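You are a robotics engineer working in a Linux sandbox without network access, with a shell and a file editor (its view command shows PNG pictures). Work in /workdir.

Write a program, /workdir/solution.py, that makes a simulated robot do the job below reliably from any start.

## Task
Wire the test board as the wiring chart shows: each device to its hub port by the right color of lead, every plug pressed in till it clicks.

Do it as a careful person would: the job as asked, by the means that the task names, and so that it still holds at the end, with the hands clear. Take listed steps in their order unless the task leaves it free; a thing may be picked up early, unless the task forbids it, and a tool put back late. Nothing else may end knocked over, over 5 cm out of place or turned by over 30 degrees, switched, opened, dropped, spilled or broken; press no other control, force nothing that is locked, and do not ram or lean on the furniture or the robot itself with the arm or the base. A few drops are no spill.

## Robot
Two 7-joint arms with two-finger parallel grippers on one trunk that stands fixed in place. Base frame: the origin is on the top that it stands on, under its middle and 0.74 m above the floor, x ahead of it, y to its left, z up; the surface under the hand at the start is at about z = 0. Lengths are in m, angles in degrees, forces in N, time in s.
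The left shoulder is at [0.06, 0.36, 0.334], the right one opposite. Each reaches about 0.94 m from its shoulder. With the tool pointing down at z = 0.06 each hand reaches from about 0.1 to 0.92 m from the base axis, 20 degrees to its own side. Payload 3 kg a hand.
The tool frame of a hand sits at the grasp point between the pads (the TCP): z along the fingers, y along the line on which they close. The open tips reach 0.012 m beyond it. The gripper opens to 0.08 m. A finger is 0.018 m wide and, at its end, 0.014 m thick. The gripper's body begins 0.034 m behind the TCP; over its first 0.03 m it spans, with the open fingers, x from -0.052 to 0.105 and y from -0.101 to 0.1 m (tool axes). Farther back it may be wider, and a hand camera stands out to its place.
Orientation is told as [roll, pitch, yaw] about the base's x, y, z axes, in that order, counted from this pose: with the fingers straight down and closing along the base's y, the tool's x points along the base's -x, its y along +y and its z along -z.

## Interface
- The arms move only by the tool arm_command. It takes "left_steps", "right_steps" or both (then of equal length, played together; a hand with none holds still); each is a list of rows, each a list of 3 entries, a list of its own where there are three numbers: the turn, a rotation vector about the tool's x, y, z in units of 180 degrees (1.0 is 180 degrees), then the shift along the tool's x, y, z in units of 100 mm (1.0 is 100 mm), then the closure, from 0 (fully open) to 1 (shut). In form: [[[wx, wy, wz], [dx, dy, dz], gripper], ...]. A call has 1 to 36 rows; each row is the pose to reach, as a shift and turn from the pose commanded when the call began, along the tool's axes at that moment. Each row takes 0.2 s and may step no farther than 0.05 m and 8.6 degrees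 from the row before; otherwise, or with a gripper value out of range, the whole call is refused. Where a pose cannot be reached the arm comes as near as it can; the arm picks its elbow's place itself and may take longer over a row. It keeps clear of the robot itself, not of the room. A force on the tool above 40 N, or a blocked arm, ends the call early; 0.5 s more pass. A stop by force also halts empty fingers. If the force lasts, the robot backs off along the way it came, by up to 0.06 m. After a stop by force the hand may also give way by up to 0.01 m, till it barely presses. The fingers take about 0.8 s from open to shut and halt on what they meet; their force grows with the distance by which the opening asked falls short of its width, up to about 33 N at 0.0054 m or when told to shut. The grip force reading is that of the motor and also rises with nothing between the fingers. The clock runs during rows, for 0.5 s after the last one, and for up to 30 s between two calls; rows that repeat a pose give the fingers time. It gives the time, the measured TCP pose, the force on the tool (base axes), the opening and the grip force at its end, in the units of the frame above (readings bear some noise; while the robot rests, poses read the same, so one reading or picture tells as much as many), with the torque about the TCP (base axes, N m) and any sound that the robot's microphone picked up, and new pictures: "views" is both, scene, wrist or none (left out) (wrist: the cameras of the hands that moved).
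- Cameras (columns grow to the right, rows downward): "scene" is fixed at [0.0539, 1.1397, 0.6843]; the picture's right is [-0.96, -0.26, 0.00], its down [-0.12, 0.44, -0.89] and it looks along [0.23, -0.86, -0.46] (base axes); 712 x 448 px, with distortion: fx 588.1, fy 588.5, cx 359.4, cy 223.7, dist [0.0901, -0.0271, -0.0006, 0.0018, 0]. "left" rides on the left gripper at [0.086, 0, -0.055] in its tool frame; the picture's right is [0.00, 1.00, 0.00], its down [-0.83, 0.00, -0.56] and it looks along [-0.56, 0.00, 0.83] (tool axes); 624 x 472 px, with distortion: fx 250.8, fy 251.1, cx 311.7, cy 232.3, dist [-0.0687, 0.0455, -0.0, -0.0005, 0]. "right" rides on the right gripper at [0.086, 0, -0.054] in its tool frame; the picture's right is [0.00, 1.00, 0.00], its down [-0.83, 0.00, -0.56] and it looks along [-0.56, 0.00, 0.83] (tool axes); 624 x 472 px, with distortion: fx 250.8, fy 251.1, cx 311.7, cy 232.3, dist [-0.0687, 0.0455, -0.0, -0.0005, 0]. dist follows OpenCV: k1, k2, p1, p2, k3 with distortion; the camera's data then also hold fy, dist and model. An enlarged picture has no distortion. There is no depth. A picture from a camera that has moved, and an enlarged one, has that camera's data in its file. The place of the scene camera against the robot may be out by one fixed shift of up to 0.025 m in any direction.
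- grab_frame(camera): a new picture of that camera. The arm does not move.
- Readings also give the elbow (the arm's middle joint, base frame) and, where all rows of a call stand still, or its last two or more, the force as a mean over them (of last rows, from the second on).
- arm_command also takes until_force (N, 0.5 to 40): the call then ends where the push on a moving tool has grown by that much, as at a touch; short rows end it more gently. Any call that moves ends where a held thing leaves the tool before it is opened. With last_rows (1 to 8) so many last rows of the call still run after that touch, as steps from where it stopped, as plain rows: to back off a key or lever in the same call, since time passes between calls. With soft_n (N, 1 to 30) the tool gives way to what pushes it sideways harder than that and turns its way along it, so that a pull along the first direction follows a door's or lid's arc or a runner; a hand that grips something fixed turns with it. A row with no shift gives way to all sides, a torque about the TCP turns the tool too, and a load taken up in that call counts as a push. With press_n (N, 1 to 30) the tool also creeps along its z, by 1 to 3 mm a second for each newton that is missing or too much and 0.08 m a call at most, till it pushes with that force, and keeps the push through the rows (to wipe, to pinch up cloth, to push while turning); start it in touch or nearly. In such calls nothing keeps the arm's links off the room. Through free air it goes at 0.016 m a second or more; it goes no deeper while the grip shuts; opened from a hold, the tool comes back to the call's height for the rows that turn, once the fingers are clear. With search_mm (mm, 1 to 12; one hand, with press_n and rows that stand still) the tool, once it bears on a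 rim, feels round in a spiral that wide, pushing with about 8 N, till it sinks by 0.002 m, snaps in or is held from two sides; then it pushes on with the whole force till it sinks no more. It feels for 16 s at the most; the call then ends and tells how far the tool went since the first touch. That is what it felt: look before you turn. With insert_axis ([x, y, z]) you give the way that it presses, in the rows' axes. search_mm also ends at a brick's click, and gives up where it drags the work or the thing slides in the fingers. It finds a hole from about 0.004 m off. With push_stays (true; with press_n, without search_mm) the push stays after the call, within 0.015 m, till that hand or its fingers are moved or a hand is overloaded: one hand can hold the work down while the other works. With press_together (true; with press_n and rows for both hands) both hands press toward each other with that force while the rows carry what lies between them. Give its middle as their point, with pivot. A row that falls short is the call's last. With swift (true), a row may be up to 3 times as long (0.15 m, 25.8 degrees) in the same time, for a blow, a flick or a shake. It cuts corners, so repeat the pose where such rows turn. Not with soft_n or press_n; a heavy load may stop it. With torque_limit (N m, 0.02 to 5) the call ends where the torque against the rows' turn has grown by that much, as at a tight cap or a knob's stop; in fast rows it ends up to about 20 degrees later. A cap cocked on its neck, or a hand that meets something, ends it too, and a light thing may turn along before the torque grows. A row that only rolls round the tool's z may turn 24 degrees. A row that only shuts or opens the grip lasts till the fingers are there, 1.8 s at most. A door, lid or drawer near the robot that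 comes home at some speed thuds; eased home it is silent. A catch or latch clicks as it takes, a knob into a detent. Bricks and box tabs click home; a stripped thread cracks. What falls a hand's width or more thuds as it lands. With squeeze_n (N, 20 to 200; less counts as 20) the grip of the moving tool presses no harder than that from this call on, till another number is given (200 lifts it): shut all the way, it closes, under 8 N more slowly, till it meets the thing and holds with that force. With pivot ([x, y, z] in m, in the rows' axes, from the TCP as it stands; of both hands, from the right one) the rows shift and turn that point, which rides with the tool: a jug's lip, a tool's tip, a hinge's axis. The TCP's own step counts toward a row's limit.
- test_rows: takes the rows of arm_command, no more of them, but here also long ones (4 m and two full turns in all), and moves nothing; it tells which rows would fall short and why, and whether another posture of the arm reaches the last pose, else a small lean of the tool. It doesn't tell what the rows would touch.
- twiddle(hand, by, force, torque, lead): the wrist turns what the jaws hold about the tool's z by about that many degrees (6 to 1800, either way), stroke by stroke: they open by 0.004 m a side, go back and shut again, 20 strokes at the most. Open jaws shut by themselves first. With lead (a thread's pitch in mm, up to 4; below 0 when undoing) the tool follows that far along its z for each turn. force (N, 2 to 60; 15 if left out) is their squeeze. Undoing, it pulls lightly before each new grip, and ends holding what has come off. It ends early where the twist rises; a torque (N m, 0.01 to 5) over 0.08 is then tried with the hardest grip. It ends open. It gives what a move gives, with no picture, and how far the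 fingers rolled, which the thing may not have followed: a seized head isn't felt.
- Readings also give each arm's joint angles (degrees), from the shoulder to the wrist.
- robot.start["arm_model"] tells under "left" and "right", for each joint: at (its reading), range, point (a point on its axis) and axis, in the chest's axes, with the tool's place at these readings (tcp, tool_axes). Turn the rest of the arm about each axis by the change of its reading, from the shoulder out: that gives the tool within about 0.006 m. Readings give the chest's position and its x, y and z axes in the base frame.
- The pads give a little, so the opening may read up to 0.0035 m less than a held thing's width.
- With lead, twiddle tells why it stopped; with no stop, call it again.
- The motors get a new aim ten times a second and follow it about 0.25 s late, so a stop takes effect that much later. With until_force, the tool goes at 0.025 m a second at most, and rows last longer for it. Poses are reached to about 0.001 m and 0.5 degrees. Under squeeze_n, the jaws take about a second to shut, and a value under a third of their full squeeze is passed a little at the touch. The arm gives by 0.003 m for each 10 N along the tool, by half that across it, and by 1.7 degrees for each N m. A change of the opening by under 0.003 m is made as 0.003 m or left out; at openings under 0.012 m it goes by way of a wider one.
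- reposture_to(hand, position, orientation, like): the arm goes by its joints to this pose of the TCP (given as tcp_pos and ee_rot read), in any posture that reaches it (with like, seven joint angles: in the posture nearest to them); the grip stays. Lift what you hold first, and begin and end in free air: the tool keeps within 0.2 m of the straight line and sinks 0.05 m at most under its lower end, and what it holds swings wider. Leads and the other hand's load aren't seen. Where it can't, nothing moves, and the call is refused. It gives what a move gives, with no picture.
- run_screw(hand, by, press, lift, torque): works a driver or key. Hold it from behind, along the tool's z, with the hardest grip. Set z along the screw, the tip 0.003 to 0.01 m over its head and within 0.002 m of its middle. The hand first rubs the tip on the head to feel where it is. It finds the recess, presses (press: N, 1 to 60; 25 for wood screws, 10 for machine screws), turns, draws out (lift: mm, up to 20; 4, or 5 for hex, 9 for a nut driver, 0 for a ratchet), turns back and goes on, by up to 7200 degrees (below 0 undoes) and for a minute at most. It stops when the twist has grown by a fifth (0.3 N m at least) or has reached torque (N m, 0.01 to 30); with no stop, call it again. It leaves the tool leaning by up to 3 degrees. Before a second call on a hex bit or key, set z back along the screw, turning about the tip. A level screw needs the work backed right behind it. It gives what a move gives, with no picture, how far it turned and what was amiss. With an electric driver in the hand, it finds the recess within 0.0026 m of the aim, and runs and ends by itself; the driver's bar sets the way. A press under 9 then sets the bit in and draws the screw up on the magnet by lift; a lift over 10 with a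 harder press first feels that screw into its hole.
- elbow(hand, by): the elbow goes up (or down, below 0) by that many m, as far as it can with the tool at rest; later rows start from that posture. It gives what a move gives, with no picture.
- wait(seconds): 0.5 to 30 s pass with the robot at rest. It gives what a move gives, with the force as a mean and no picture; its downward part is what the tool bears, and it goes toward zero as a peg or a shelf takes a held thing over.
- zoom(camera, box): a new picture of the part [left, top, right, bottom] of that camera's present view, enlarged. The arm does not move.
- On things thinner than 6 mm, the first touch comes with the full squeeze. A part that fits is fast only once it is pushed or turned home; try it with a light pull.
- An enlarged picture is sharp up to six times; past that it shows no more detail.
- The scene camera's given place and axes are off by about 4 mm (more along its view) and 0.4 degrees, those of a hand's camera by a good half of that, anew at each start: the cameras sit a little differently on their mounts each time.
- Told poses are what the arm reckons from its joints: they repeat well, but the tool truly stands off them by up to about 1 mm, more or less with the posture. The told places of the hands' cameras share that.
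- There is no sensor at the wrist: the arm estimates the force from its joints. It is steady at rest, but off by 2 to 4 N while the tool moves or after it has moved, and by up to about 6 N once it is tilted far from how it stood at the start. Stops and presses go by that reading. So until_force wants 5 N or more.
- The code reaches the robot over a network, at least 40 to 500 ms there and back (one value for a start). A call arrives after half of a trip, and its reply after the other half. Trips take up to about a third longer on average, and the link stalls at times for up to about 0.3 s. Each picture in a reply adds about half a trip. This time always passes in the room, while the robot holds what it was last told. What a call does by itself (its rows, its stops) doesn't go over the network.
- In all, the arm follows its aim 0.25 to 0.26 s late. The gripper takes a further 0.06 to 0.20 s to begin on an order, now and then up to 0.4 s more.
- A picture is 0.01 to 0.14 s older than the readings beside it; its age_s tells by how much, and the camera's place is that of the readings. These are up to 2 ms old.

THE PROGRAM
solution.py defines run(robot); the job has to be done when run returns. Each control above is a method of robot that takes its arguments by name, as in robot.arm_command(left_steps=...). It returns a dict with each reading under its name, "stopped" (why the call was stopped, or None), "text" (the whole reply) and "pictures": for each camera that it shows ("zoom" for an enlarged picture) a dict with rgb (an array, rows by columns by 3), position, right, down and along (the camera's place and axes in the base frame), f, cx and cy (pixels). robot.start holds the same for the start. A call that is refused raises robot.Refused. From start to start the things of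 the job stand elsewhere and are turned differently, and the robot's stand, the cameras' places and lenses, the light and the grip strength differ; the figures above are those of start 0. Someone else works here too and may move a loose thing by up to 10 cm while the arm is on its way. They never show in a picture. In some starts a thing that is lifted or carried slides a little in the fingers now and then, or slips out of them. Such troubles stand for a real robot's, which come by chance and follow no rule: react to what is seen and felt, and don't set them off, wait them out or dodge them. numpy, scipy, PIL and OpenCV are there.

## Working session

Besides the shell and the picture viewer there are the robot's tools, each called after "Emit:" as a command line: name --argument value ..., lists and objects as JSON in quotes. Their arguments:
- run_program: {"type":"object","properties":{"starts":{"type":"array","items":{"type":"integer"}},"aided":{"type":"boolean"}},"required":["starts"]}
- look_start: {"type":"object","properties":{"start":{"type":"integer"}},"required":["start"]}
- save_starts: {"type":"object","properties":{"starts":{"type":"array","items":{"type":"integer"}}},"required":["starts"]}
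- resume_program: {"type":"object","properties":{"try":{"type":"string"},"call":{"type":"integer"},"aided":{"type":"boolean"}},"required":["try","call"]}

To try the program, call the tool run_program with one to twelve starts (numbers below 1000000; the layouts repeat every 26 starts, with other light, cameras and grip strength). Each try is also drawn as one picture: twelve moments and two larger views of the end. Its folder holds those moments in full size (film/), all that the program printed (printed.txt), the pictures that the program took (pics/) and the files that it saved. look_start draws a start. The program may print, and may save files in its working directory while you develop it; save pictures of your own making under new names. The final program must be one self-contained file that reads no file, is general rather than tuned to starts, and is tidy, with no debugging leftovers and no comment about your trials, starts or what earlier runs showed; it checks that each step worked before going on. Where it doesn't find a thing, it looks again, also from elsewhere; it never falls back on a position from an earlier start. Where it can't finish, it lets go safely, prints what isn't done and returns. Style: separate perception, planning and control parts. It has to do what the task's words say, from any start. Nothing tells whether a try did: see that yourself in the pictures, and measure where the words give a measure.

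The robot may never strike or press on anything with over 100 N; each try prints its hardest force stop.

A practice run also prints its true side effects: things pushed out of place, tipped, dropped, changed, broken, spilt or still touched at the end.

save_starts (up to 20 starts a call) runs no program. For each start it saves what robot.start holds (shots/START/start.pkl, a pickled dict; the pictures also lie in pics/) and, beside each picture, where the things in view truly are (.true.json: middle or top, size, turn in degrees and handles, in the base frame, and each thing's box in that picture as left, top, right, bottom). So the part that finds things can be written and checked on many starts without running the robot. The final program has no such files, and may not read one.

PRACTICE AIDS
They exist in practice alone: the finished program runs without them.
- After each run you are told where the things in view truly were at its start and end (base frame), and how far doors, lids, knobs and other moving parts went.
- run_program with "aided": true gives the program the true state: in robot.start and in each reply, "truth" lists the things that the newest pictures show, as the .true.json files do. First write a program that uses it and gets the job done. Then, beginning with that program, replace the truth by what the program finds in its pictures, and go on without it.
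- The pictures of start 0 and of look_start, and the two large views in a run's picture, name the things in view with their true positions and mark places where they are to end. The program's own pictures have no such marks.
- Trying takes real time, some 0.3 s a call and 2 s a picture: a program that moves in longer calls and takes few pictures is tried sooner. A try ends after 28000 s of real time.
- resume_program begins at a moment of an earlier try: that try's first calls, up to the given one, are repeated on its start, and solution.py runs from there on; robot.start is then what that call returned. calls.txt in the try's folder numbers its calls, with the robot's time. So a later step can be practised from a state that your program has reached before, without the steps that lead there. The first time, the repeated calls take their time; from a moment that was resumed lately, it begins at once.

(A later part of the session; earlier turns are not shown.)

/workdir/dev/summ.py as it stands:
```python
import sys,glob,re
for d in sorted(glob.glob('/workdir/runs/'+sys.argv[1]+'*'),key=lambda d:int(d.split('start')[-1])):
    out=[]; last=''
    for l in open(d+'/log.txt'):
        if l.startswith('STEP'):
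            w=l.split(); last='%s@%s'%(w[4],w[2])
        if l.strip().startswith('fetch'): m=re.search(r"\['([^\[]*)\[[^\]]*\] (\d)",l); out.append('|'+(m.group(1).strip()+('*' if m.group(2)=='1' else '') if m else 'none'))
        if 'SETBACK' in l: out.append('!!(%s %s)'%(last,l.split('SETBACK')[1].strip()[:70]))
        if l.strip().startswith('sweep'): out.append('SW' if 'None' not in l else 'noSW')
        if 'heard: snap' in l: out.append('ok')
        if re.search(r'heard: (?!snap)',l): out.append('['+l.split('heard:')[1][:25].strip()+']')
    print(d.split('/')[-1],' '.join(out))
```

Emit:
run_program --starts '[112,113,114,115,116,117,118,119,120,121,122,123]' --aided false

```text
start 112: the program ran to its end; ended at 1017 s after 551 calls; force stops 0; side effects: none; picture: runs/037_start112/film.png
truly, at the start (base frame, m): red lead middle [0.362, 0.384, 0.004]; red plug middle [0.347, 0.285, 0.008], turned -175.0 degrees; red plug middle [0.397, 0.289, 0.008], turned 6.0 degrees; yellow lead middle [0.322, -0.376, 0.004]; yellow plug middle [0.262, -0.296, 0.008], turned 22.0 degrees; yellow plug middle [0.309, -0.278, 0.008], turned -158.0 degrees; blue lead middle [0.446, -0.399, 0.004]; blue plug middle [0.413, -0.305, 0.008], turned -176.0 degrees; blue plug middle [0.463, -0.3, 0.008], turned 5.0 degrees; green lead middle [0.265, 0.354, 0.004]; green plug middle [0.303, 0.262, 0.008], turned 8.0 degrees; purple lead middle [0.432, 0.372, 0.004]; purple plug middle [0.451, 0.274, 0.008], turned 26.0 degrees; purple plug middle [0.496, 0.296, 0.008], turned -154.0 degrees; wiring chart middle [0.557, -0.017, 0.133], turned -92.0 degrees; parts carton middle [0.687, 0.55, 0.032], turned -85.0 degrees
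truly, at the end (base frame, m): red lead middle [0.298, 0.114, 0.065]; red plug middle [0.26, 0.05, 0.05], turned 75.0 degrees; red plug middle [0.333, 0.16, 0.05], turned 18.0 degrees; yellow lead middle [0.313, 0.033, 0.073]; yellow plug middle [0.332, 0.08, 0.05], turned 28.0 degrees; yellow plug middle [0.261, -0.015, 0.05], turned -121.0 degrees; blue lead middle [0.283, 0.034, 0.065]; blue plug middle [0.332, 0.0, 0.05], turned -62.0 degrees; blue plug middle [0.261, 0.08, 0.05], turned -115.0 degrees; green lead middle [0.306, -0.071, 0.066]; green plug middle [0.332, -0.08, 0.05], turned -159.0 degrees; green plug middle [0.26, -0.081, 0.051], turned -63.0 degrees; purple lead middle [0.28, -0.116, 0.086]; purple plug middle [0.259, -0.049, 0.05], turned -74.0 degrees; purple plug middle [0.332, -0.16, 0.05], turned 112.0 degrees
Done: red lead from device 1 to port 2.
Done: yellow lead from device 2 to port 4.
Done: green lead from device 4 to port 6.
Done: blue lead from device 3 to port 1.
Done: purple lead from device 5 to port 5.
calls 550 pics 96 cpu 129 seated 10

start 113: the program ran to its end; ended at 1011 s after 562 calls; force stops 0; side effects: none; picture: runs/037_start113/film.png
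truly, at the start (base frame, m): red lead middle [0.375, 0.364, 0.004]; red plug middle [0.339, 0.271, 0.008], turned 173.0 degrees; red plug middle [0.389, 0.265, 0.008], turned 173.0 degrees; yellow lead middle [0.261, -0.382, 0.004]; yellow plug middle [0.196, -0.306, 0.008], turned 26.0 degrees; yellow plug middle [0.241, -0.284, 0.008], turned -154.0 degrees; blue lead middle [0.488, -0.39, 0.004]; blue plug middle [0.427, -0.312, 0.008], turned -157.0 degrees; blue plug middle [0.473, -0.291, 0.008], turned 24.0 degrees; green lead middle [0.237, 0.326, 0.004]; green plug middle [0.159, 0.263, 0.008], turned 143.0 degrees; green plug middle [0.199, 0.233, 0.008], turned -36.0 degrees; purple lead middle [0.443, 0.348, 0.004]; purple plug middle [0.429, 0.248, 0.008], turned 7.0 degrees; purple plug middle [0.479, 0.254, 0.008], turned -174.0 degrees; parts carton middle [0.687, 0.55, 0.032], turned -85.0 degrees
truly, at the end (base frame, m): red lead middle [0.279, 0.143, 0.073]; red plug middle [0.261, 0.049, 0.05], turned 76.0 degrees; red plug middle [0.333, 0.161, 0.05], turned 14.0 degrees; yellow lead middle [0.296, 0.05, 0.07]; yellow plug middle [0.26, -0.016, 0.05], turned -159.0 degrees; yellow plug middle [0.332, 0.081, 0.05], turned -138.0 degrees; blue lead middle [0.312, 0.073, 0.08]; blue plug middle [0.26, 0.081, 0.05], turned -112.0 degrees; blue plug middle [0.332, 0.001, 0.05], turned -38.0 degrees; green lead middle [0.3, -0.066, 0.067]; green plug middle [0.331, -0.08, 0.05], turned -167.0 degrees; green plug middle [0.26, -0.081, 0.05], turned -73.0 degrees; purple lead middle [0.308, -0.11, 0.057]; purple plug middle [0.332, -0.16, 0.05], turned -30.0 degrees; purple plug middle [0.26, -0.049, 0.05], turned -72.0 degrees
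Done: red lead from device 1 to port 2.
Done: yellow lead from device 2 to port 4.
Done: green lead from device 4 to port 6.
Done: blue lead from device 3 to port 1.
Done: purple lead from device 5 to port 5.
calls 562 pics 98 cpu 142 seated 10

start 114: the program ran to its end; ended at 1023 s after 553 calls; force stops 0; side effects: none; picture: runs/037_start114/film.png
truly, at the start (base frame, m): red lead middle [0.368, 0.408, 0.005]; red plug middle [0.336, 0.311, 0.008], turned 179.0 degrees; red plug middle [0.385, 0.311, 0.008], turned 0.0 degrees; yellow lead middle [0.239, -0.41, 0.004]; yellow plug middle [0.264, -0.314, 0.008], turned -29.0 degrees; yellow plug middle [0.307, -0.338, 0.008], turned 151.0 degrees; blue lead middle [0.415, -0.379, 0.004]; blue plug middle [0.422, -0.279, 0.008], turned 160.0 degrees; blue plug middle [0.47, -0.295, 0.008], turned -18.0 degrees; green lead middle [0.21, 0.371, 0.004]; green plug middle [0.156, 0.287, 0.008], turned 162.0 degrees; green plug middle [0.204, 0.272, 0.008], turned -18.0 degrees; purple lead middle [0.434, 0.373, 0.007]; purple plug middle [0.441, 0.274, 0.007], turned 17.0 degrees; purple plug middle [0.488, 0.288, 0.007], turned 19.0 degrees; wiring chart middle [0.592, 0.017, 0.133], turned -93.0 degrees
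truly, at the end (base frame, m): red lead middle [0.343, 0.097, 0.079]; red plug middle [0.26, 0.049, 0.05], turned -148.0 degrees; red plug middle [0.332, 0.161, 0.05], turned -164.0 degrees; yellow lead middle [0.281, 0.071, 0.07]; yellow plug middle [0.332, 0.081, 0.05], turned -149.0 degrees; yellow plug middle [0.26, -0.015, 0.05], turned -151.0 degrees; blue lead middle [0.317, 0.066, 0.074]; blue plug middle [0.26, 0.081, 0.05], turned -128.0 degrees; blue plug middle [0.332, 0.0, 0.05], turned -44.0 degrees; green lead middle [0.301, -0.074, 0.063]; green plug middle [0.332, -0.08, 0.05], turned -162.0 degrees; green plug middle [0.261, -0.08, 0.05], turned -74.0 degrees; purple lead middle [0.31, -0.108, 0.058]; purple plug middle [0.332, -0.16, 0.05], turned -45.0 degrees; purple plug middle [0.26, -0.049, 0.05], turned -56.0 degrees
Done: red lead from device 1 to port 2.
Done: yellow lead from device 2 to port 4.
Done: green lead from device 4 to port 6.
Done: blue lead from device 3 to port 1.
Done: purple lead from device 5 to port 5.
calls 552 pics 96 cpu 130 seated 10

start 115: the program ran to its end; ended at 2111 s after 1074 calls; force stops 1, the hardest at 40 N; side effects: none; picture: runs/037_start115/film.png
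truly, at the start (base frame, m): red lead middle [0.346, 0.251, 0.004]; red plug middle [0.334, 0.152, 0.008], turned -173.0 degrees; red plug middle [0.383, 0.158, 0.008], turned -173.0 degrees; yellow lead middle [0.231, -0.447, 0.004]; yellow plug middle [0.219, -0.348, 0.008], turned -7.0 degrees; yellow plug middle [0.269, -0.355, 0.008], turned 173.0 degrees; blue lead middle [0.345, -0.445, 0.004]; blue plug middle [0.318, -0.349, 0.008], turned 180.0 degrees; blue plug middle [0.369, -0.348, 0.008], turned 1.0 degrees; green lead middle [0.182, 0.22, 0.004]; green plug middle [0.12, 0.142, 0.008], turned 156.0 degrees; green plug middle [0.166, 0.121, 0.008], turned -24.0 degrees; purple lead middle [0.512, 0.272, 0.004]; purple plug middle [0.491, 0.174, 0.008], turned 2.0 degrees; purple plug middle [0.541, 0.176, 0.008], turned -178.0 degrees; wiring chart middle [0.597, -0.11, 0.133], turned -106.0 degrees
truly, at the end (base frame, m): red lead middle [0.318, -0.02, 0.071]; red plug middle [0.26, -0.052, 0.05], turned -29.0 degrees; red plug middle [0.332, 0.059, 0.05], turned -122.0 degrees; yellow lead middle [0.269, -0.084, 0.096]; yellow plug middle [0.26, -0.116, 0.05], turned 93.0 degrees; yellow plug middle [0.332, -0.02, 0.05], turned 0.0 degrees; blue lead middle [0.288, -0.06, 0.076]; blue plug middle [0.331, -0.099, 0.05], turned -64.0 degrees; blue plug middle [0.26, -0.02, 0.05], turned -120.0 degrees; green lead middle [0.287, -0.176, 0.057]; green plug middle [0.26, -0.179, 0.051], turned 167.0 degrees; green plug middle [0.333, -0.18, 0.05], turned -149.0 degrees; purple lead middle [0.264, -0.21, 0.081]; purple plug middle [0.26, -0.148, 0.05], turned 130.0 degrees; purple plug middle [0.331, -0.26, 0.05], turned 60.0 degrees
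Setback: a purple plug is no longer in its hole
Setback: a green plug is no longer in its hole
Setback: a green plug is no longer in its hole
Setback: the green plug has slid in the right hand
Done: red lead from device 1 to port 2.
Done: yellow lead from device 2 to port 4.
Done: green lead from device 4 to port 6.
Done: blue lead from device 3 to port 1.
Done: purple lead from device 5 to port 5.
calls 1073 pics 191 cpu 232 seated 10

start 116: the program ran to its end; ended at 1088 s after 604 calls; force stops 0; side effects: none; picture: runs/037_start116/film.png
truly, at the start (base frame, m): red lead middle [0.39, 0.404, 0.004]; red plug middle [0.343, 0.315, 0.008], turned 166.0 degrees; red plug middle [0.392, 0.304, 0.008], turned 167.0 degrees; yellow lead middle [0.234, -0.414, 0.004]; yellow plug middle [0.245, -0.315, 0.008], turned -21.0 degrees; yellow plug middle [0.292, -0.333, 0.008], turned 159.0 degrees; blue lead middle [0.371, -0.369, 0.004]; blue plug middle [0.353, -0.271, 0.008], turned 175.0 degrees; blue plug middle [0.403, -0.274, 0.008], turned -4.0 degrees; green lead middle [0.214, 0.288, 0.004]; green plug middle [0.144, 0.217, 0.008], turned 150.0 degrees; green plug middle [0.187, 0.192, 0.008], turned -30.0 degrees; purple lead middle [0.484, 0.302, 0.004]; purple plug middle [0.504, 0.204, 0.008], turned 26.0 degrees; purple plug middle [0.549, 0.226, 0.008], turned -154.0 degrees; wiring chart middle [0.56, -0.062, 0.133], turned -83.0 degrees
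truly, at the end (base frame, m): red lead middle [0.291, 0.097, 0.08]; red plug middle [0.26, 0.049, 0.05], turned 72.0 degrees; red plug middle [0.332, 0.161, 0.05], turned 16.0 degrees; yellow lead middle [0.314, 0.033, 0.073]; yellow plug middle [0.332, 0.08, 0.05], turned 29.0 degrees; yellow plug middle [0.26, -0.015, 0.05], turned -109.0 degrees; blue lead middle [0.312, 0.073, 0.078]; blue plug middle [0.26, 0.08, 0.05], turned -106.0 degrees; blue plug middle [0.332, 0.001, 0.05], turned -45.0 degrees; green lead middle [0.303, -0.068, 0.068]; green plug middle [0.332, -0.08, 0.05], turned -161.0 degrees; green plug middle [0.26, -0.081, 0.05], turned -56.0 degrees; purple lead middle [0.316, -0.1, 0.077]; purple plug middle [0.332, -0.159, 0.05], turned 122.0 degrees; purple plug middle [0.26, -0.049, 0.05], turned -61.0 degrees
Done: red lead from device 1 to port 2.
Done: yellow lead from device 2 to port 4.
Done: green lead from device 4 to port 6.
Done: blue lead from device 3 to port 1.
Done: purple lead from device 5 to port 5.
calls 603 pics 101 cpu 131 seated 10

start 117: the program ran to its end; ended at 1021 s after 571 calls; force stops 0; side effects: none; picture: runs/037_start117/film.png
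truly, at the start (base frame, m): red lead middle [0.366, 0.381, 0.004]; red plug middle [0.34, 0.285, 0.008], turned 179.0 degrees; red plug middle [0.39, 0.284, 0.008], turned 179.0 degrees; yellow lead middle [0.33, -0.361, 0.004]; yellow plug middle [0.251, -0.3, 0.008], turned 38.0 degrees; yellow plug middle [0.291, -0.269, 0.008], turned -142.0 degrees; blue lead middle [0.436, -0.296, 0.004]; blue plug middle [0.458, -0.198, 0.008], turned 152.0 degrees; blue plug middle [0.502, -0.221, 0.008], turned -27.0 degrees; green lead middle [0.248, 0.418, 0.004]; green plug middle [0.233, 0.319, 0.008], turned -174.0 degrees; green plug middle [0.283, 0.324, 0.008], turned 6.0 degrees; purple lead middle [0.462, 0.276, 0.004]; purple plug middle [0.446, 0.177, 0.008], turned 6.0 degrees; purple plug middle [0.496, 0.182, 0.008], turned -175.0 degrees; wiring chart middle [0.626, 0.091, 0.133], turned -90.0 degrees
truly, at the end (base frame, m): red lead middle [0.28, 0.148, 0.089]; red plug middle [0.26, 0.049, 0.05], turned 74.0 degrees; red plug middle [0.332, 0.161, 0.05], turned 16.0 degrees; yellow lead middle [0.289, 0.05, 0.08]; yellow plug middle [0.26, -0.015, 0.05], turned -160.0 degrees; yellow plug middle [0.332, 0.081, 0.05], turned -150.0 degrees; blue lead middle [0.3, 0.038, 0.066]; blue plug middle [0.332, 0.0, 0.05], turned -61.0 degrees; blue plug middle [0.26, 0.081, 0.05], turned -124.0 degrees; green lead middle [0.304, -0.067, 0.069]; green plug middle [0.332, -0.08, 0.05], turned -165.0 degrees; green plug middle [0.26, -0.081, 0.05], turned -55.0 degrees; purple lead middle [0.277, -0.14, 0.072]; purple plug middle [0.333, -0.16, 0.05], turned -42.0 degrees; purple plug middle [0.26, -0.048, 0.05], turned -73.0 degrees
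Done: red lead from device 1 to port 2.
Done: yellow lead from device 2 to port 4.
Done: green lead from device 4 to port 6.
Done: blue lead from device 3 to port 1.
Done: purple lead from device 5 to port 5.
calls 569 pics 98 cpu 139 seated 10

start 118: the program ran to its end; ended at 1010 s after 576 calls; force stops 0; side effects: none; picture: runs/037_start118/film.png
truly, at the start (base frame, m): red lead middle [0.432, 0.272, 0.004]; red plug middle [0.453, 0.174, 0.008], turned -154.0 degrees; red plug middle [0.498, 0.197, 0.008], turned -153.0 degrees; yellow lead middle [0.297, -0.381, 0.004]; yellow plug middle [0.264, -0.287, 0.008], turned 5.0 degrees; yellow plug middle [0.313, -0.283, 0.008], turned -175.0 degrees; blue lead middle [0.397, -0.413, 0.004]; blue plug middle [0.377, -0.315, 0.008], turned 176.0 degrees; blue plug middle [0.427, -0.318, 0.008], turned -2.0 degrees; green lead middle [0.259, 0.381, 0.004]; green plug middle [0.241, 0.283, 0.008], turned -176.0 degrees; green plug middle [0.291, 0.286, 0.008], turned 5.0 degrees; purple lead middle [0.542, 0.366, 0.004]; purple plug middle [0.504, 0.274, 0.008], turned -8.0 degrees; purple plug middle [0.554, 0.267, 0.008], turned 172.0 degrees; wiring chart middle [0.648, -0.042, 0.133], turned -92.0 degrees
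truly, at the end (base frame, m): red lead middle [0.279, 0.144, 0.075]; red plug middle [0.261, 0.049, 0.05], turned 70.0 degrees; red plug middle [0.333, 0.161, 0.05], turned 29.0 degrees; yellow lead middle [0.285, 0.072, 0.073]; yellow plug middle [0.333, 0.08, 0.05], turned -166.0 degrees; yellow plug middle [0.261, -0.015, 0.05], turned -137.0 degrees; blue lead middle [0.314, 0.072, 0.081]; blue plug middle [0.26, 0.081, 0.05], turned -120.0 degrees; blue plug middle [0.332, 0.001, 0.05], turned -46.0 degrees; green lead middle [0.303, -0.07, 0.062]; green plug middle [0.331, -0.079, 0.05], turned -166.0 degrees; green plug middle [0.26, -0.081, 0.05], turned -60.0 degrees; purple lead middle [0.302, -0.135, 0.095]; purple plug middle [0.26, -0.048, 0.05], turned -48.0 degrees; purple plug middle [0.332, -0.16, 0.05], turned -22.0 degrees
Done: red lead from device 1 to port 2.
Done: yellow lead from device 2 to port 4.
Done: green lead from device 4 to port 6.
Done: blue lead from device 3 to port 1.
Done: purple lead from device 5 to port 5.
calls 573 pics 101 cpu 129 seated 10

start 119: the program ran to its end; ended at 1146 s after 576 calls; force stops 0; side effects: none; picture: runs/037_start119/film.png
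truly, at the start (base frame, m): red lead middle [0.34, 0.37, 0.004]; red plug middle [0.332, 0.27, 0.008], turned -170.0 degrees; red plug middle [0.381, 0.279, 0.008], turned -170.0 degrees; yellow lead middle [0.271, -0.398, 0.004]; yellow plug middle [0.228, -0.308, 0.008], turned 13.0 degrees; yellow plug middle [0.271, -0.301, 0.008], turned 14.0 degrees; blue lead middle [0.345, -0.377, 0.004]; blue plug middle [0.323, -0.279, 0.008], turned 180.0 degrees; blue plug middle [0.374, -0.281, 0.008], turned -2.0 degrees; green lead middle [0.259, 0.393, 0.004]; green plug middle [0.207, 0.308, 0.008], turned 163.0 degrees; green plug middle [0.255, 0.293, 0.008], turned -17.0 degrees; purple lead middle [0.513, 0.31, 0.004]; purple plug middle [0.52, 0.21, 0.008], turned 18.0 degrees; purple plug middle [0.568, 0.226, 0.008], turned -162.0 degrees; wiring chart middle [0.643, -0.081, 0.133], turned -93.0 degrees
truly, at the end (base frame, m): red lead middle [0.278, 0.146, 0.079]; red plug middle [0.26, 0.049, 0.05], turned 77.0 degrees; red plug middle [0.332, 0.161, 0.05], turned 18.0 degrees; yellow lead middle [0.299, 0.051, 0.072]; yellow plug middle [0.26, -0.016, 0.05], turned -145.0 degrees; yellow plug middle [0.332, 0.08, 0.05], turned -167.0 degrees; blue lead middle [0.312, 0.073, 0.083]; blue plug middle [0.26, 0.08, 0.05], turned -118.0 degrees; blue plug middle [0.332, 0.0, 0.05], turned -33.0 degrees; green lead middle [0.301, -0.068, 0.069]; green plug middle [0.332, -0.08, 0.05], turned -163.0 degrees; green plug middle [0.261, -0.081, 0.051], turned -67.0 degrees; purple lead middle [0.277, -0.14, 0.063]; purple plug middle [0.332, -0.16, 0.05], turned -28.0 degrees; purple plug middle [0.26, -0.048, 0.05], turned -56.0 degrees
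Done: red lead from device 1 to port 2.
Done: yellow lead from device 2 to port 4.
Done: green lead from device 4 to port 6.
Done: blue lead from device 3 to port 1.
Done: purple lead from device 5 to port 5.
calls 575 pics 102 cpu 149 seated 10

start 120: the program ran to its end; ended at 966 s after 549 calls; force stops 0; side effects: none; picture: runs/037_start120/film.png
truly, at the start (base frame, m): red lead middle [0.332, 0.337, 0.004]; red plug middle [0.334, 0.237, 0.008], turned -165.0 degrees; red plug middle [0.382, 0.25, 0.008], turned -165.0 degrees; yellow lead middle [0.23, -0.45, 0.004]; yellow plug middle [0.216, -0.351, 0.008], turned -7.0 degrees; yellow plug middle [0.266, -0.357, 0.008], turned 173.0 degrees; blue lead middle [0.324, -0.437, 0.004]; blue plug middle [0.338, -0.338, 0.008], turned 157.0 degrees; blue plug middle [0.384, -0.357, 0.008], turned -22.0 degrees; green lead middle [0.083, 0.201, 0.004]; green plug middle [0.117, 0.108, 0.008], turned -146.0 degrees; green plug middle [0.158, 0.136, 0.008], turned 35.0 degrees; purple lead middle [0.426, 0.355, 0.004]; purple plug middle [0.453, 0.258, 0.008], turned 30.0 degrees; purple plug middle [0.496, 0.283, 0.008], turned -150.0 degrees; wiring chart middle [0.573, -0.152, 0.133], turned -89.0 degrees
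truly, at the end (base frame, m): red lead middle [0.279, 0.047, 0.077]; red plug middle [0.332, 0.11, 0.05], turned -149.0 degrees; red plug middle [0.26, -0.003, 0.05], turned -68.0 degrees; yellow lead middle [0.288, -0.001, 0.077]; yellow plug middle [0.26, -0.066, 0.05], turned -135.0 degrees; yellow plug middle [0.332, 0.031, 0.05], turned -141.0 degrees; blue lead middle [0.298, -0.011, 0.06]; blue plug middle [0.332, -0.05, 0.05], turned -61.0 degrees; blue plug middle [0.26, 0.031, 0.05], turned -130.0 degrees; green lead middle [0.303, -0.115, 0.069]; green plug middle [0.331, -0.13, 0.05], turned 167.0 degrees; green plug middle [0.26, -0.131, 0.05], turned -76.0 degrees; purple lead middle [0.284, -0.163, 0.08]; purple plug middle [0.26, -0.099, 0.05], turned -77.0 degrees; purple plug middle [0.332, -0.21, 0.05], turned 108.0 degrees
Done: red lead from device 1 to port 2.
Done: yellow lead from device 2 to port 4.
Done: green lead from device 4 to port 6.
Done: blue lead from device 3 to port 1.
Done: purple lead from device 5 to port 5.
calls 549 pics 96 cpu 129 seated 10

start 121: the program ran to its end; ended at 1045 s after 579 calls; force stops 0; side effects: none; picture: runs/037_start121/film.png
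truly, at the start (base frame, m): red lead middle [0.339, 0.365, 0.004]; red plug middle [0.314, 0.268, 0.008], turned 180.0 degrees; red plug middle [0.364, 0.268, 0.008], turned 180.0 degrees; yellow lead middle [0.237, -0.371, 0.004]; yellow plug middle [0.251, -0.272, 0.008], turned -23.0 degrees; yellow plug middle [0.297, -0.292, 0.008], turned 157.0 degrees; blue lead middle [0.403, -0.378, 0.004]; blue plug middle [0.429, -0.282, 0.008], turned 150.0 degrees; blue plug middle [0.473, -0.306, 0.008], turned -29.0 degrees; green lead middle [0.261, 0.372, 0.004]; green plug middle [0.197, 0.296, 0.008], turned 154.0 degrees; green plug middle [0.242, 0.275, 0.008], turned -25.0 degrees; purple lead middle [0.484, 0.392, 0.004]; purple plug middle [0.432, 0.307, 0.008], turned -17.0 degrees; purple plug middle [0.48, 0.292, 0.008], turned 163.0 degrees; wiring chart middle [0.567, 0.002, 0.133], turned -96.0 degrees
truly, at the end (base frame, m): red lead middle [0.298, 0.095, 0.082]; red plug middle [0.26, 0.049, 0.05], turned 76.0 degrees; red plug middle [0.332, 0.16, 0.05], turned 15.0 degrees; yellow lead middle [0.281, 0.069, 0.069]; yellow plug middle [0.332, 0.08, 0.05], turned -148.0 degrees; yellow plug middle [0.26, -0.016, 0.05], turned -147.0 degrees; blue lead middle [0.318, 0.066, 0.088]; blue plug middle [0.26, 0.081, 0.05], turned -135.0 degrees; blue plug middle [0.332, -0.001, 0.05], turned -29.0 degrees; green lead middle [0.301, -0.071, 0.064]; green plug middle [0.332, -0.08, 0.05], turned -161.0 degrees; green plug middle [0.261, -0.081, 0.05], turned -74.0 degrees; purple lead middle [0.287, -0.11, 0.06]; purple plug middle [0.26, -0.048, 0.05], turned -55.0 degrees; purple plug middle [0.332, -0.16, 0.05], turned 122.0 degrees
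Done: red lead from device 1 to port 2.
Done: yellow lead from device 2 to port 4.
Done: green lead from device 4 to port 6.
Done: blue lead from device 3 to port 1.
Done: purple lead from device 5 to port 5.
calls 579 pics 99 cpu 127 seated 10

start 122: the program ran to its end; ended at 1498 s after 776 calls; force stops 0; side effects: none; picture: runs/037_start122/film.png
truly, at the start (base frame, m): red lead middle [0.368, 0.259, 0.004]; red plug middle [0.33, 0.167, 0.008], turned 172.0 degrees; red plug middle [0.379, 0.16, 0.008], turned 172.0 degrees; yellow lead middle [0.252, -0.471, 0.004]; yellow plug middle [0.265, -0.372, 0.008], turned -22.0 degrees; yellow plug middle [0.311, -0.39, 0.008], turned 158.0 degrees; blue lead middle [0.397, -0.464, 0.004]; blue plug middle [0.413, -0.366, 0.008], turned 155.0 degrees; blue plug middle [0.459, -0.386, 0.008], turned -24.0 degrees; purple lead middle [0.445, 0.306, 0.004]; purple plug middle [0.427, 0.208, 0.008], turned 4.0 degrees; purple plug middle [0.477, 0.211, 0.008], turned -176.0 degrees; wiring chart middle [0.627, -0.102, 0.133], turned -92.0 degrees; parts carton middle [0.687, 0.45, 0.032], turned -85.0 degrees; parts bin middle [0.675, 0.45, 0.038], turned -87.0 degrees; parts carton middle [0.687, -0.53, 0.032], turned -90.0 degrees
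truly, at the end (base frame, m): red lead middle [0.277, 0.045, 0.079]; red plug middle [0.26, -0.051, 0.05], turned 45.0 degrees; red plug middle [0.331, 0.06, 0.05], turned 45.0 degrees; yellow lead middle [0.264, -0.066, 0.088]; yellow plug middle [0.26, -0.117, 0.05], turned 137.0 degrees; yellow plug middle [0.331, -0.02, 0.05], turned 1.0 degrees; blue lead middle [0.319, -0.037, 0.075]; blue plug middle [0.26, -0.02, 0.05], turned -164.0 degrees; blue plug middle [0.333, -0.1, 0.05], turned -53.0 degrees; green lead middle [0.304, -0.17, 0.062]; green plug middle [0.332, -0.18, 0.05], turned -174.0 degrees; green plug middle [0.26, -0.179, 0.05], turned -59.0 degrees; purple lead middle [0.285, -0.216, 0.076]; purple plug middle [0.26, -0.149, 0.05], turned -77.0 degrees; purple plug middle [0.332, -0.26, 0.05], turned 108.0 degrees
Setback: the right hand took hold of more than the red plug
Setback: the left hand fell short of its aim: stopped in row 5 (left hand): the force on the tool changed by as much as was asked; the commanded pose now lies on the row's line, as far along as the tool got
Setback: the right hand took hold of more than the red plug
Setback: the right hand fell short of its aim: stopped in row 5 (right hand): the force on the tool changed by as much as was asked; the commanded pose now lies on the row's line, as far along as the tool got
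Setback: the right hand fell short of its aim: stopped in row 5 (right hand): the force on the tool changed by as much as was asked; the commanded pose now lies on the row's line, as far along as the tool got
Setback: the left hand took hold of more than the red plug
Setback: the red plug slipped out of the right hand
Setback: the red plug has slid in the left hand
Done: red lead from device 1 to port 2.
Done: yellow lead from device 2 to port 4.
Done: green lead from device 4 to port 6.
Done: blue lead from device 3 to port 1.
Done: purple lead from device 5 to port 5.
calls 776 pics 133 cpu 178 seated 10

start 123: the program ran to its end; ended at 1252 s after 564 calls; force stops 0; side effects: none; picture: runs/037_start123/film.png
truly, at the start (base frame, m): red lead middle [0.354, 0.387, 0.004]; red plug middle [0.344, 0.288, 0.008], turned -172.0 degrees; red plug middle [0.393, 0.295, 0.008], turned -171.0 degrees; yellow lead middle [0.292, -0.368, 0.004]; yellow plug middle [0.222, -0.298, 0.008], turned 31.0 degrees; yellow plug middle [0.264, -0.272, 0.008], turned -149.0 degrees; blue lead middle [0.447, -0.371, 0.004]; blue plug middle [0.374, -0.302, 0.008], turned -149.0 degrees; blue plug middle [0.417, -0.275, 0.008], turned 33.0 degrees; green lead middle [0.236, 0.351, 0.004]; green plug middle [0.243, 0.252, 0.008], turned -162.0 degrees; green plug middle [0.29, 0.267, 0.008], turned 19.0 degrees; purple lead middle [0.499, 0.348, 0.004]; purple plug middle [0.451, 0.26, 0.008], turned -14.0 degrees; purple plug middle [0.5, 0.248, 0.008], turned 166.0 degrees; wiring chart middle [0.595, -0.037, 0.133], turned -101.0 degrees
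truly, at the end (base frame, m): red lead middle [0.281, 0.144, 0.076]; red plug middle [0.261, 0.049, 0.05], turned 75.0 degrees; red plug middle [0.333, 0.16, 0.051], turned 17.0 degrees; yellow lead middle [0.293, 0.05, 0.073]; yellow plug middle [0.26, -0.015, 0.05], turned -155.0 degrees; yellow plug middle [0.333, 0.08, 0.05], turned -152.0 degrees; blue lead middle [0.313, 0.073, 0.081]; blue plug middle [0.26, 0.08, 0.051], turned -112.0 degrees; blue plug middle [0.332, 0.001, 0.05], turned -49.0 degrees; green lead middle [0.303, -0.073, 0.06]; green plug middle [0.331, -0.08, 0.05], turned -164.0 degrees; green plug middle [0.26, -0.081, 0.05], turned -67.0 degrees; purple lead middle [0.285, -0.114, 0.073]; purple plug middle [0.26, -0.049, 0.05], turned -72.0 degrees; purple plug middle [0.332, -0.159, 0.05], turned 121.0 degrees
Done: red lead from device 1 to port 2.
Done: yellow lead from device 2 to port 4.
Done: green lead from device 4 to port 6.
Done: blue lead from device 3 to port 1.
Done: purple lead from device 5 to port 5.
calls 562 pics 97 cpu 135 seated 10
```

```bash
cd /workdir && python3 dev/summ.py 037 | cut -c1-900; grep -n "STEP\|pop\|shares\|SETBACK\|stopped\|thud\|fetch" runs/037_start115/log.txt | grep -v "the force on the tool cha" | cut -c1-330
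```

```text
037_start112 |none ok ok |none ok ok |none ok ok |none ok ok |none ok ok
037_start113 |none ok ok |none ok ok |none ok ok |none ok ok |none ok ok
037_start114 |none ok ok |none ok ok |none SW ok ok |none ok ok |none ok ok
037_start115 |none ok ok |none ok ok |none ok ok |none ok ok |none [pop, thud] ok SW SW ok |none [pop stops so far: 1, the] [pop stops so far: 1, the] ok [pop stops so far: 1, the] !!(green@715 the green plug has slid in the right hand) SW ok SW SW ok |none [pop stops so far: 1, the] ok ok
037_start116 |none ok ok |none ok ok |none ok SW ok |none ok ok |none |none ok ok
037_start117 |none ok ok |none ok ok |none SW ok ok |none ok ok |none ok ok
037_start118 |none ok ok |none ok ok |none ok ok |none ok ok |none ok ok
037_start119 |none ok ok |none ok ok |none ok ok |none SW ok ok |none ok ok
037_start120 |none ok ok |none ok ok |none ok ok |none ok ok |none ok ok
037_start121 |none ok ok |none ok ok |none ok ok |none SW ok ok |none ok SW ok
037_start122 |none ok ok |none ok ok |none ok ok |none !!(blue@341 the right hand took hold of more than the red plug) |none !!(red@356 the left hand fell short of its aim: stopped in row 5 (left hand): the) |none ok SW ok |none !!(yellow@513 the right hand took hold of more than the red plug) |none !!(red@531 the right hand fell short of its aim: stopped in row 5 (right hand): t) |none !!(red@554 the right hand fell short of its aim: stopped in row 5 (right hand): t) |none !!(red@575 the left hand took hold of more than the red plug) |none [thud stopped (right hand] !!(red@630 the red plug slipped out of the right hand) |none !!(red@657 the red plug has slid in the left hand) ok SW ok
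037_start123 |none ok ok |none ok ok |none ok ok |none ok ok |none ok ok
40:STEP call 44 t63 None {} {}
41:    fetch ['1.7 green right [0.161 0.105] False', '3.3 purple right [0.494 0.157] False', '3.3 purple right [0.544 0.16 ] False', '4.6 red right [0.336 0.134] False']
59:STEP call 62 t96 green {'right': (array([11.4,  0.3,  6.6]), array([ 1.  , -0.  ,  0.08]))} {}
77:STEP call 81 t122 green {'left': (array([-0.5, -0.6, 36. ]), array([-0.06, -0.  ,  1.  ]))} {}
108:110 t190 arm l [0.2599, -0.182, 0.0625] [69, 31, 1, 117, 0, 35, 25] F [0.5, 1.4, 0.0] gap 0.0142 {'press_n': 15, 'search_mm': 5} stopped in row 3 (left hand): it sank and bears again, or is the left tool went since the first touch: [-0.0011, -0.001, -0.0035] stopped in row 3 (left hand): it sank and bears aga
114:STEP call 113 t195 green {'right': (array([11.,  0.,  2.]), array([ 1.,  0., -0.]))} {5: 'green'}
135:STEP call 135 t226 green {'left': (array([-0.1,  0.5, 36.3]), array([-0.07, -0.  ,  1.  ]))} {5: 'green'}
151:STEP call 147 t252 green {} {5: 'green', 9: 'green'}
152:    fetch ['1.5 purple right [0.494 0.157] False', '1.5 purple right [0.544 0.16 ] False', '5.8 red right [0.338 0.137] False', '5.9 red right [0.387 0.144] False']
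170:STEP call 165 t285 purple {'right': (array([11.4,  0.1,  4.9]), array([ 0.99, -0.  , -0.17]))} {5: 'green', 9: 'green'}
189:STEP call 185 t314 purple {'left': (array([ 1.4, -0.6, 35.7]), array([-0., -0.,  1.]))} {5: 'green', 9: 'green'}
215:210 t375 arm l [0.259, -0.1493, 0.0621] [70, 27, -1, 127, -2, 27, -4] F [0.7, 0.3, 2.2] gap 0.014 {'press_n': 15, 'search_mm': 5} stopped in row 3 (left hand): it sank and bears again, or is the left tool went since the first touch: [-0.0012, -0.0001, -0.0044] stopped in row 3 (left hand): it sank and bears ag
221:STEP call 213 t380 purple {'right': (array([11.,  0.,  2.]), array([ 1.,  0., -0.]))} {5: 'green', 9: 'green', 4: 'purple'}
241:STEP call 234 t410 purple {'left': (array([-1.1,  0.3, 37.4]), array([-0.06, -0.01,  1.  ]))} {5: 'green', 9: 'green', 4: 'purple'}
259:STEP call 247 t440 purple {} {5: 'green', 9: 'green', 4: 'purple', 10: 'purple'}
260:    fetch ['5.3 red right [0.335 0.135] False', '6.1 red right [0.385 0.142] False', '6.4 blue left [ 0.368 -0.334] False', '7.1 blue left [ 0.317 -0.334] False']
278:STEP call 265 t472 red {'right': (array([10.9, -0. ,  6.8]), array([ 1.  , -0.  ,  0.06]))} {5: 'green', 9: 'green', 4: 'purple', 10: 'purple'}
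296:STEP call 284 t498 red {'left': (array([ 0.7, -0.5, 35.5]), array([-0.07, -0.  ,  1.  ]))} {5: 'green', 9: 'green', 4: 'purple', 10: 'purple'}
323:310 t560 arm l [0.2619, -0.056, 0.064] [63, 18, 1, 141, -2, 25, 20] F [0.7, -0.5, 0.6] gap 0.014 {'press_n': 15, 'search_mm': 5} stopped in row 3 (left hand): it sank and bears again, or is the left tool went since the first touch: [-0.0004, -0.0012, -0.004] stopped in row 3 (left hand): it sank and bears aga
353:329 t595 arm l [0.2613, -0.0548, 0.0622] [60, 19, 3, 141, -1, 24, 20] F [0.5, 0.3, 0.2] gap 0.014 {'press_n': 15, 'search_mm': 5} stopped in row 3 (left hand): it sank and bears again, or is the left tool went since the first touch: [-0.0007, -0.0004, -0.0039] stopped in row 3 (left hand): it sank and bears ag
359:STEP call 332 t600 red {'right': (array([11.,  0.,  2.]), array([ 1.,  0., -0.]))} {5: 'green', 9: 'green', 4: 'purple', 10: 'purple', 1: 'red'}
377:STEP call 351 t628 red {'left': (array([-0.6,  0.3, 37.2]), array([-0.07, -0.  ,  1.  ]))} {5: 'green', 9: 'green', 4: 'purple', 10: 'purple', 1: 'red'}
389:361 t653 arm l [0.332, 0.0605, 0.0593] [34, 14, 10, 153, -24, 14, -67] F [-0.1, 0.2, 0.8] gap 0.014 {'press_n': 15, 'search_mm': 5} stopped in row 3 (left hand): it sank and bears again, or is the left tool went since the first touch: [0.001, 0.0015, -0.0074] heard: snap stopped in row 3 (left hand): it sank and
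393:STEP call 363 t656 red {} {5: 'green', 9: 'green', 4: 'purple', 10: 'purple', 1: 'red', 6: 'red'}
394:    fetch ['6.8 blue left [ 0.368 -0.334] False', '7.5 blue left [ 0.317 -0.334] False', '9.5 blue right [ 0.368 -0.334] False', '10.8 blue left [ 0.368 -0.354] True']
409:STEP call 378 t679 blue {'left': (array([11.3,  0.4,  6.3]), array([ 1.  , -0.  ,  0.08]))} {5: 'green', 9: 'green', 4: 'purple', 10: 'purple', 1: 'red', 6: 'red'}
427:STEP call 397 t708 blue {'right': (array([-0.9,  0.1, 34.9]), array([-0.09,  0.  ,  1.  ]))} {5: 'green', 9: 'green', 4: 'purple', 10: 'purple', 1: 'red', 6: 'red'}
458:STEP call 425 t766 blue {'left': (array([11.,  0.,  2.]), array([ 1.,  0., -0.]))} {5: 'green', 9: 'green', 4: 'purple', 10: 'purple', 1: 'red', 6: 'red', 0: 'blue'}
477:STEP call 445 t797 blue {'right': (array([-0.1, -0.6, 35.7]), array([-0.04, -0.  ,  1.  ]))} {5: 'green', 9: 'green', 4: 'purple', 10: 'purple', 1: 'red', 6: 'red', 0: 'blue'}
493:STEP call 457 t823 blue {} {5: 'green', 9: 'green', 4: 'purple', 10: 'purple', 1: 'red', 6: 'red', 0: 'blue', 8: 'blue'}
494:    fetch ['11.1 yellow left [ 0.27 -0.34] False', '13.2 yellow left [ 0.268 -0.359] True']
511:STEP call 474 t848 yellow {'left': (array([10.7,  0.5,  5. ]), array([ 0.99,  0.  , -0.16]))} {5: 'green', 9: 'green', 4: 'purple', 10: 'purple', 1: 'red', 6: 'red', 0: 'blue', 8: 'blue'}
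513:476 t855 rep l [0.3492, -0.326, 0.2747] [46, 36, 27, 82, -15, 56, -22] F [-0.3, 0.2, -0.5] gap 0.0136   heard: pop, thud
539:    shares 1 {5: [0.3], 9: [1.0], 4: [1.0], 10: [0.0], 1: [1.0], 6: [1.0], 0: [0.99], 8: [1.0]}
540:STEP call 503 t906 yellow {'right': (array([11.,  0.,  2.]), array([1., 0., 0.]))} {9: 'green', 4: 'purple', 1: 'red', 6: 'red', 0: 'blue', 8: 'blue'}
561:STEP call 525 t940 yellow {'left': (array([-2.6, -0.5, 36.6]), array([-0.11, -0.  ,  0.99]))} {9: 'green', 4: 'purple', 1: 'red', 6: 'red', 0: 'blue', 8: 'blue'}
594:557 t1010 arm l [0.258, -0.117, 0.0633] [67, 25, 0, 129, -7, 32, -1] F [-0.2, -0.6, 2.4] gap 0.014 {'press_n': 15, 'search_mm': 5} stopped in row 3 (left hand): it sank and bears again, or is the left tool went since the first touch: [-0.0018, 0.0001, -0.0038] stopped in row 3 (left hand): it sank and bears aga
600:STEP call 560 t1016 yellow {'right': (array([11.,  0.,  2.]), array([ 1.,  0., -0.]))} {9: 'green', 4: 'purple', 1: 'red', 6: 'red', 0: 'blue', 8: 'blue', 3: 'yellow'}
620:STEP call 581 t1048 yellow {'left': (array([-0.2,  0.3, 36.6]), array([-0.06, -0.  ,  1.  ]))} {9: 'green', 4: 'purple', 1: 'red', 6: 'red', 0: 'blue', 8: 'blue', 3: 'yellow'}
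633:592 t1069 arm l [0.3311, -0.0206, 0.0632] [52, 19, 2, 142, -12, 20, -70] F [1.3, -0.9, 3.2] gap 0.014 {'press_n': 15, 'search_mm': 5} stopped in row 3 (left hand): it sank and bears again, or is the left tool went since the first touch: [0.0009, 0.001, -0.0081] stopped in row 3 (left hand): it sank and bears again
637:594 t1072 arm l [0.3305, -0.0216, 0.0604] [53, 19, 1, 142, -13, 20, -69] F [0.1, 0.3, 1.4] gap 0.014  stopped in row 5 (left hand): the force on the tool passed i stops so far: 1, the hardest at 40 N stopped in row 5 (left hand): the force on the tool passed its limit at 40 N (the r
654:606 t1096 arm l [0.3338, -0.0203, 0.0632] [49, 19, 5, 141, -12, 22, -70] F [-0.7, -0.2, 0.6] gap 0.014 {'press_n': 15, 'search_mm': 5} stopped in row 3 (left hand): it sank and bears again, or is the left tool went since the first touch: [0.003, 0.0007, -0.0034] stops so far: 1, the hardest at 40 N stopped in row 3
677:621 t1126 arm l [0.3343, -0.0204, 0.0629] [45, 19, 8, 140, -13, 24, -70] F [0.3, -0.3, 0.3] gap 0.014 {'press_n': 15, 'search_mm': 5} stopped in row 3 (left hand): it sank and bears again, or is the left tool went since the first touch: [0.003, 0.0, -0.0038] stops so far: 1, the hardest at 40 N stopped in row 3 (l
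683:STEP call 624 t1132 yellow {} {9: 'green', 4: 'purple', 1: 'red', 6: 'red', 0: 'blue', 8: 'blue', 3: 'yellow', 7: 'yellow'}
711:    fetch ['8.9 green left [ 0.332 -0.181] unplug', '15.6 purple left [ 0.26  -0.149] unplug']
717:663 t1209 arm l [0.333, -0.1809, 0.116] [60, 27, 4, 115, -3, 38, -175] F [1.2, -0.8, -1.5] gap 0.014   heard: pop stops so far: 1, the hardest at 40 N
720:STEP call 665 t1210 green {'left': (array([ 2.2,  0.4, 39.1]), array([0., 0., 1.]))} {4: 'purple', 1: 'red', 6: 'red', 0: 'blue', 8: 'blue', 3: 'yellow', 7: 'yellow'}
722:667 t1215 rep l [0.3336, -0.182, 0.3416] [56, 10, 8, 105, -2, 66, -175] F [0.6, 0.3, -0.9] gap 0.014   heard: pop stops so far: 1, the hardest at 40 N
762:706 t1319 arm l [0.2586, -0.1838, 0.0673] [68, 30, 2, 121, -4, 30, -17] F [2.6, -0.1, 1.8] gap 0.0138 {'press_n': 15, 'search_mm': 5} stopped in row 3 (left hand): it sank and bears again, or is the left tool went since the first touch: [-0.0013, -0.0004, -0.0033] stops so far: 1, the hardest at 40 N stopped in ro
772:    shares 1 {4: [0.76, 1.0], 1: [1.0, 0.2], 6: [1.0, 1.0], 0: [0.99, 1.0], 8: [1.0, 1.0], 3: [1.0, 1.0], 7: [1.0, 1.0], 5: [0.3, 0.68]}
773:STEP call 715 t1332 green {'right': (array([11.,  0.,  2.]), array([ 1.,  0., -0.]))} {4: 'purple', 1: 'red', 6: 'red', 0: 'blue', 8: 'blue', 3: 'yellow', 7: 'yellow'}
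777:719 t1342 rep r [0.3284, -0.2957, 0.4109] [-20, -14, -3, 143, 50, 128, -143] F [0.3, -0.9, -4.6] gap 0.014   heard: pop stops so far: 1, the hardest at 40 N
787:    SETBACK the green plug has slid in the right hand
789:    shares 1 {4: [], 1: [], 6: [], 0: [], 8: [], 3: [], 7: []}
790:STEP call 730 t1363 green {'right': (array([23.2,  0.2, 11.4]), array([1.  , 0.  , 0.06]))} {4: 'purple', 1: 'red', 6: 'red', 0: 'blue', 8: 'blue', 3: 'yellow', 7: 'yellow'}
836:STEP call 781 t1480 green {'left': (array([11.,  0.,  2.]), array([ 1., -0.,  0.]))} {4: 'purple', 1: 'red', 6: 'red', 0: 'blue', 8: 'blue', 3: 'yellow', 7: 'yellow'}
876:STEP call 821 t1575 green {'right': (array([11.,  0.,  2.]), array([ 1.,  0., -0.]))} {4: 'purple', 1: 'red', 6: 'red', 0: 'blue', 8: 'blue', 3: 'yellow', 7: 'yellow'}
896:STEP call 842 t1609 green {'left': (array([-0.1, -0.4, 36.7]), array([-0.03, -0.  ,  1.  ]))} {4: 'purple', 1: 'red', 6: 'red', 0: 'blue', 8: 'blue', 3: 'yellow', 7: 'yellow'}
946:889 t1724 arm l [0.3311, -0.1812, 0.0641] [61, 34, 2, 113, -3, 36, 20] F [0.8, -2.0, 0.1] gap 0.014 {'press_n': 15, 'search_mm': 5} stopped in row 3 (left hand): it sank and bears again, or is the left tool went since the first touch: [-0.0013, 0.0001, -0.0038] stops so far: 1, the hardest at 40 N stopped in row
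952:STEP call 892 t1729 green {'right': (array([11.,  0.,  2.]), array([ 1.,  0., -0.]))} {4: 'purple', 1: 'red', 6: 'red', 0: 'blue', 8: 'blue', 3: 'yellow', 7: 'yellow', 9: 'green'}
972:STEP call 913 t1766 green {'left': (array([-0.6, -0.1, 34.4]), array([-0.06, -0.  ,  1.  ]))} {4: 'purple', 1: 'red', 6: 'red', 0: 'blue', 8: 'blue', 3: 'yellow', 7: 'yellow', 9: 'green'}
991:928 t1802 arm l [0.2592, -0.1787, 0.0619] [70, 30, 0, 122, 8, 27, 108] F [0.3, 0.9, 1.3] gap 0.0156 {'press_n': 15, 'search_mm': 5} stopped in row 3 (left hand): it sank and bears again, or is the left tool went since the first touch: [-0.0004, 0.0006, -0.0046] stops so far: 1, the hardest at 40 N stopped in row
1014:943 t1826 arm l [0.2592, -0.179, 0.0613] [73, 30, -3, 122, 10, 26, 106] F [-0.2, 1.3, 1.6] gap 0.0156 {'press_n': 15, 'search_mm': 5} stopped in row 3 (left hand): it sank and bears again, or is the left tool went since the first touch: [-0.0009, 0.0007, -0.0051] stops so far: 1, the hardest at 40 N stopped in row
1020:STEP call 946 t1832 green {} {4: 'purple', 1: 'red', 6: 'red', 0: 'blue', 8: 'blue', 3: 'yellow', 7: 'yellow', 9: 'green', 5: 'green'}
1021:    fetch ['13.6 purple left [ 0.26  -0.149] unplug']
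1027:952 t1847 arm l [0.2609, -0.149, 0.1173] [77, 20, -8, 128, 5, 32, 110] F [0.2, -0.1, 0.4] gap 0.0142   heard: pop stops so far: 1, the hardest at 40 N
1030:STEP call 954 t1848 purple {'left': (array([-0.4,  0.1, 35.2]), array([0., 0., 1.]))} {1: 'red', 6: 'red', 0: 'blue', 8: 'blue', 3: 'yellow', 7: 'yellow', 9: 'green', 5: 'green'}
1061:986 t1933 arm r [0.293, -0.2288, 0.1942] [-12, 13, 3, 150, 48, 101, -167] F [1.3, -0.8, -3.2] gap 0.0  stopped in row 3 (right hand): the held thing left the tool; stops so far: 1, the hardest at 40 N stopped in row 3 (right hand): the held thing left the tool; the commanded pose is 
1094:1015 t2012 arm l [0.2582, -0.1477, 0.0621] [67, 26, 2, 129, -6, 23, -46] F [1.0, -1.5, 2.6] gap 0.014 {'press_n': 15, 'search_mm': 5} stopped in row 3 (left hand): it sank and bears again, or is the left tool went since the first touch: [-0.0016, 0.0009, -0.0042] stops so far: 1, the hardest at 40 N stopped in row
1100:STEP call 1018 t2017 purple {'right': (array([10.7,  0. ,  4.3]), array([ 0.98, -0.  ,  0.21]))} {1: 'red', 6: 'red', 0: 'blue', 8: 'blue', 3: 'yellow', 7: 'yellow', 9: 'green', 5: 'green', 4: 'purple'}
1122:STEP call 1041 t2052 purple {'left': (array([-8.7,  0.2, 31.5]), array([-0.28, -0.01,  0.96]))} {1: 'red', 6: 'red', 0: 'blue', 8: 'blue', 3: 'yellow', 7: 'yellow', 9: 'green', 5: 'green', 4: 'purple'}
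1135:1052 t2079 arm l [0.3317, -0.2599, 0.0597] [65, 40, 0, 108, -23, 16, -138] F [1.2, -1.5, -0.9] gap 0.014 {'press_n': 15, 'search_mm': 5} stopped in row 3 (left hand): it sank and bears again, or is the left tool went since the first touch: [-0.0007, 0.0007, -0.0037] stops so far: 1, the hardest at 40 N stopped in row
1152:    shares 0 {1: [1.0, 0.63, 0.98, 1.0], 6: [1.0, 1.0, 1.0, 1.0], 0: [1.0, 1.0, 0.52, 1.0], 8: [1.0, 1.0, 1.0, 1.0], 3: [1.0, 1.0, 1.0, 1.0], 7: [1.0, 1.0, 1.0, 1.0], 9: [1.0, 1.0, 1.0, 1.0], 5: [0.17, 0.99, 0.94, 1.0], 4: [0.51, 0.99, 0.96, 1.0], 10: [1.0, 1.0, 1.0, 1.0]}
```

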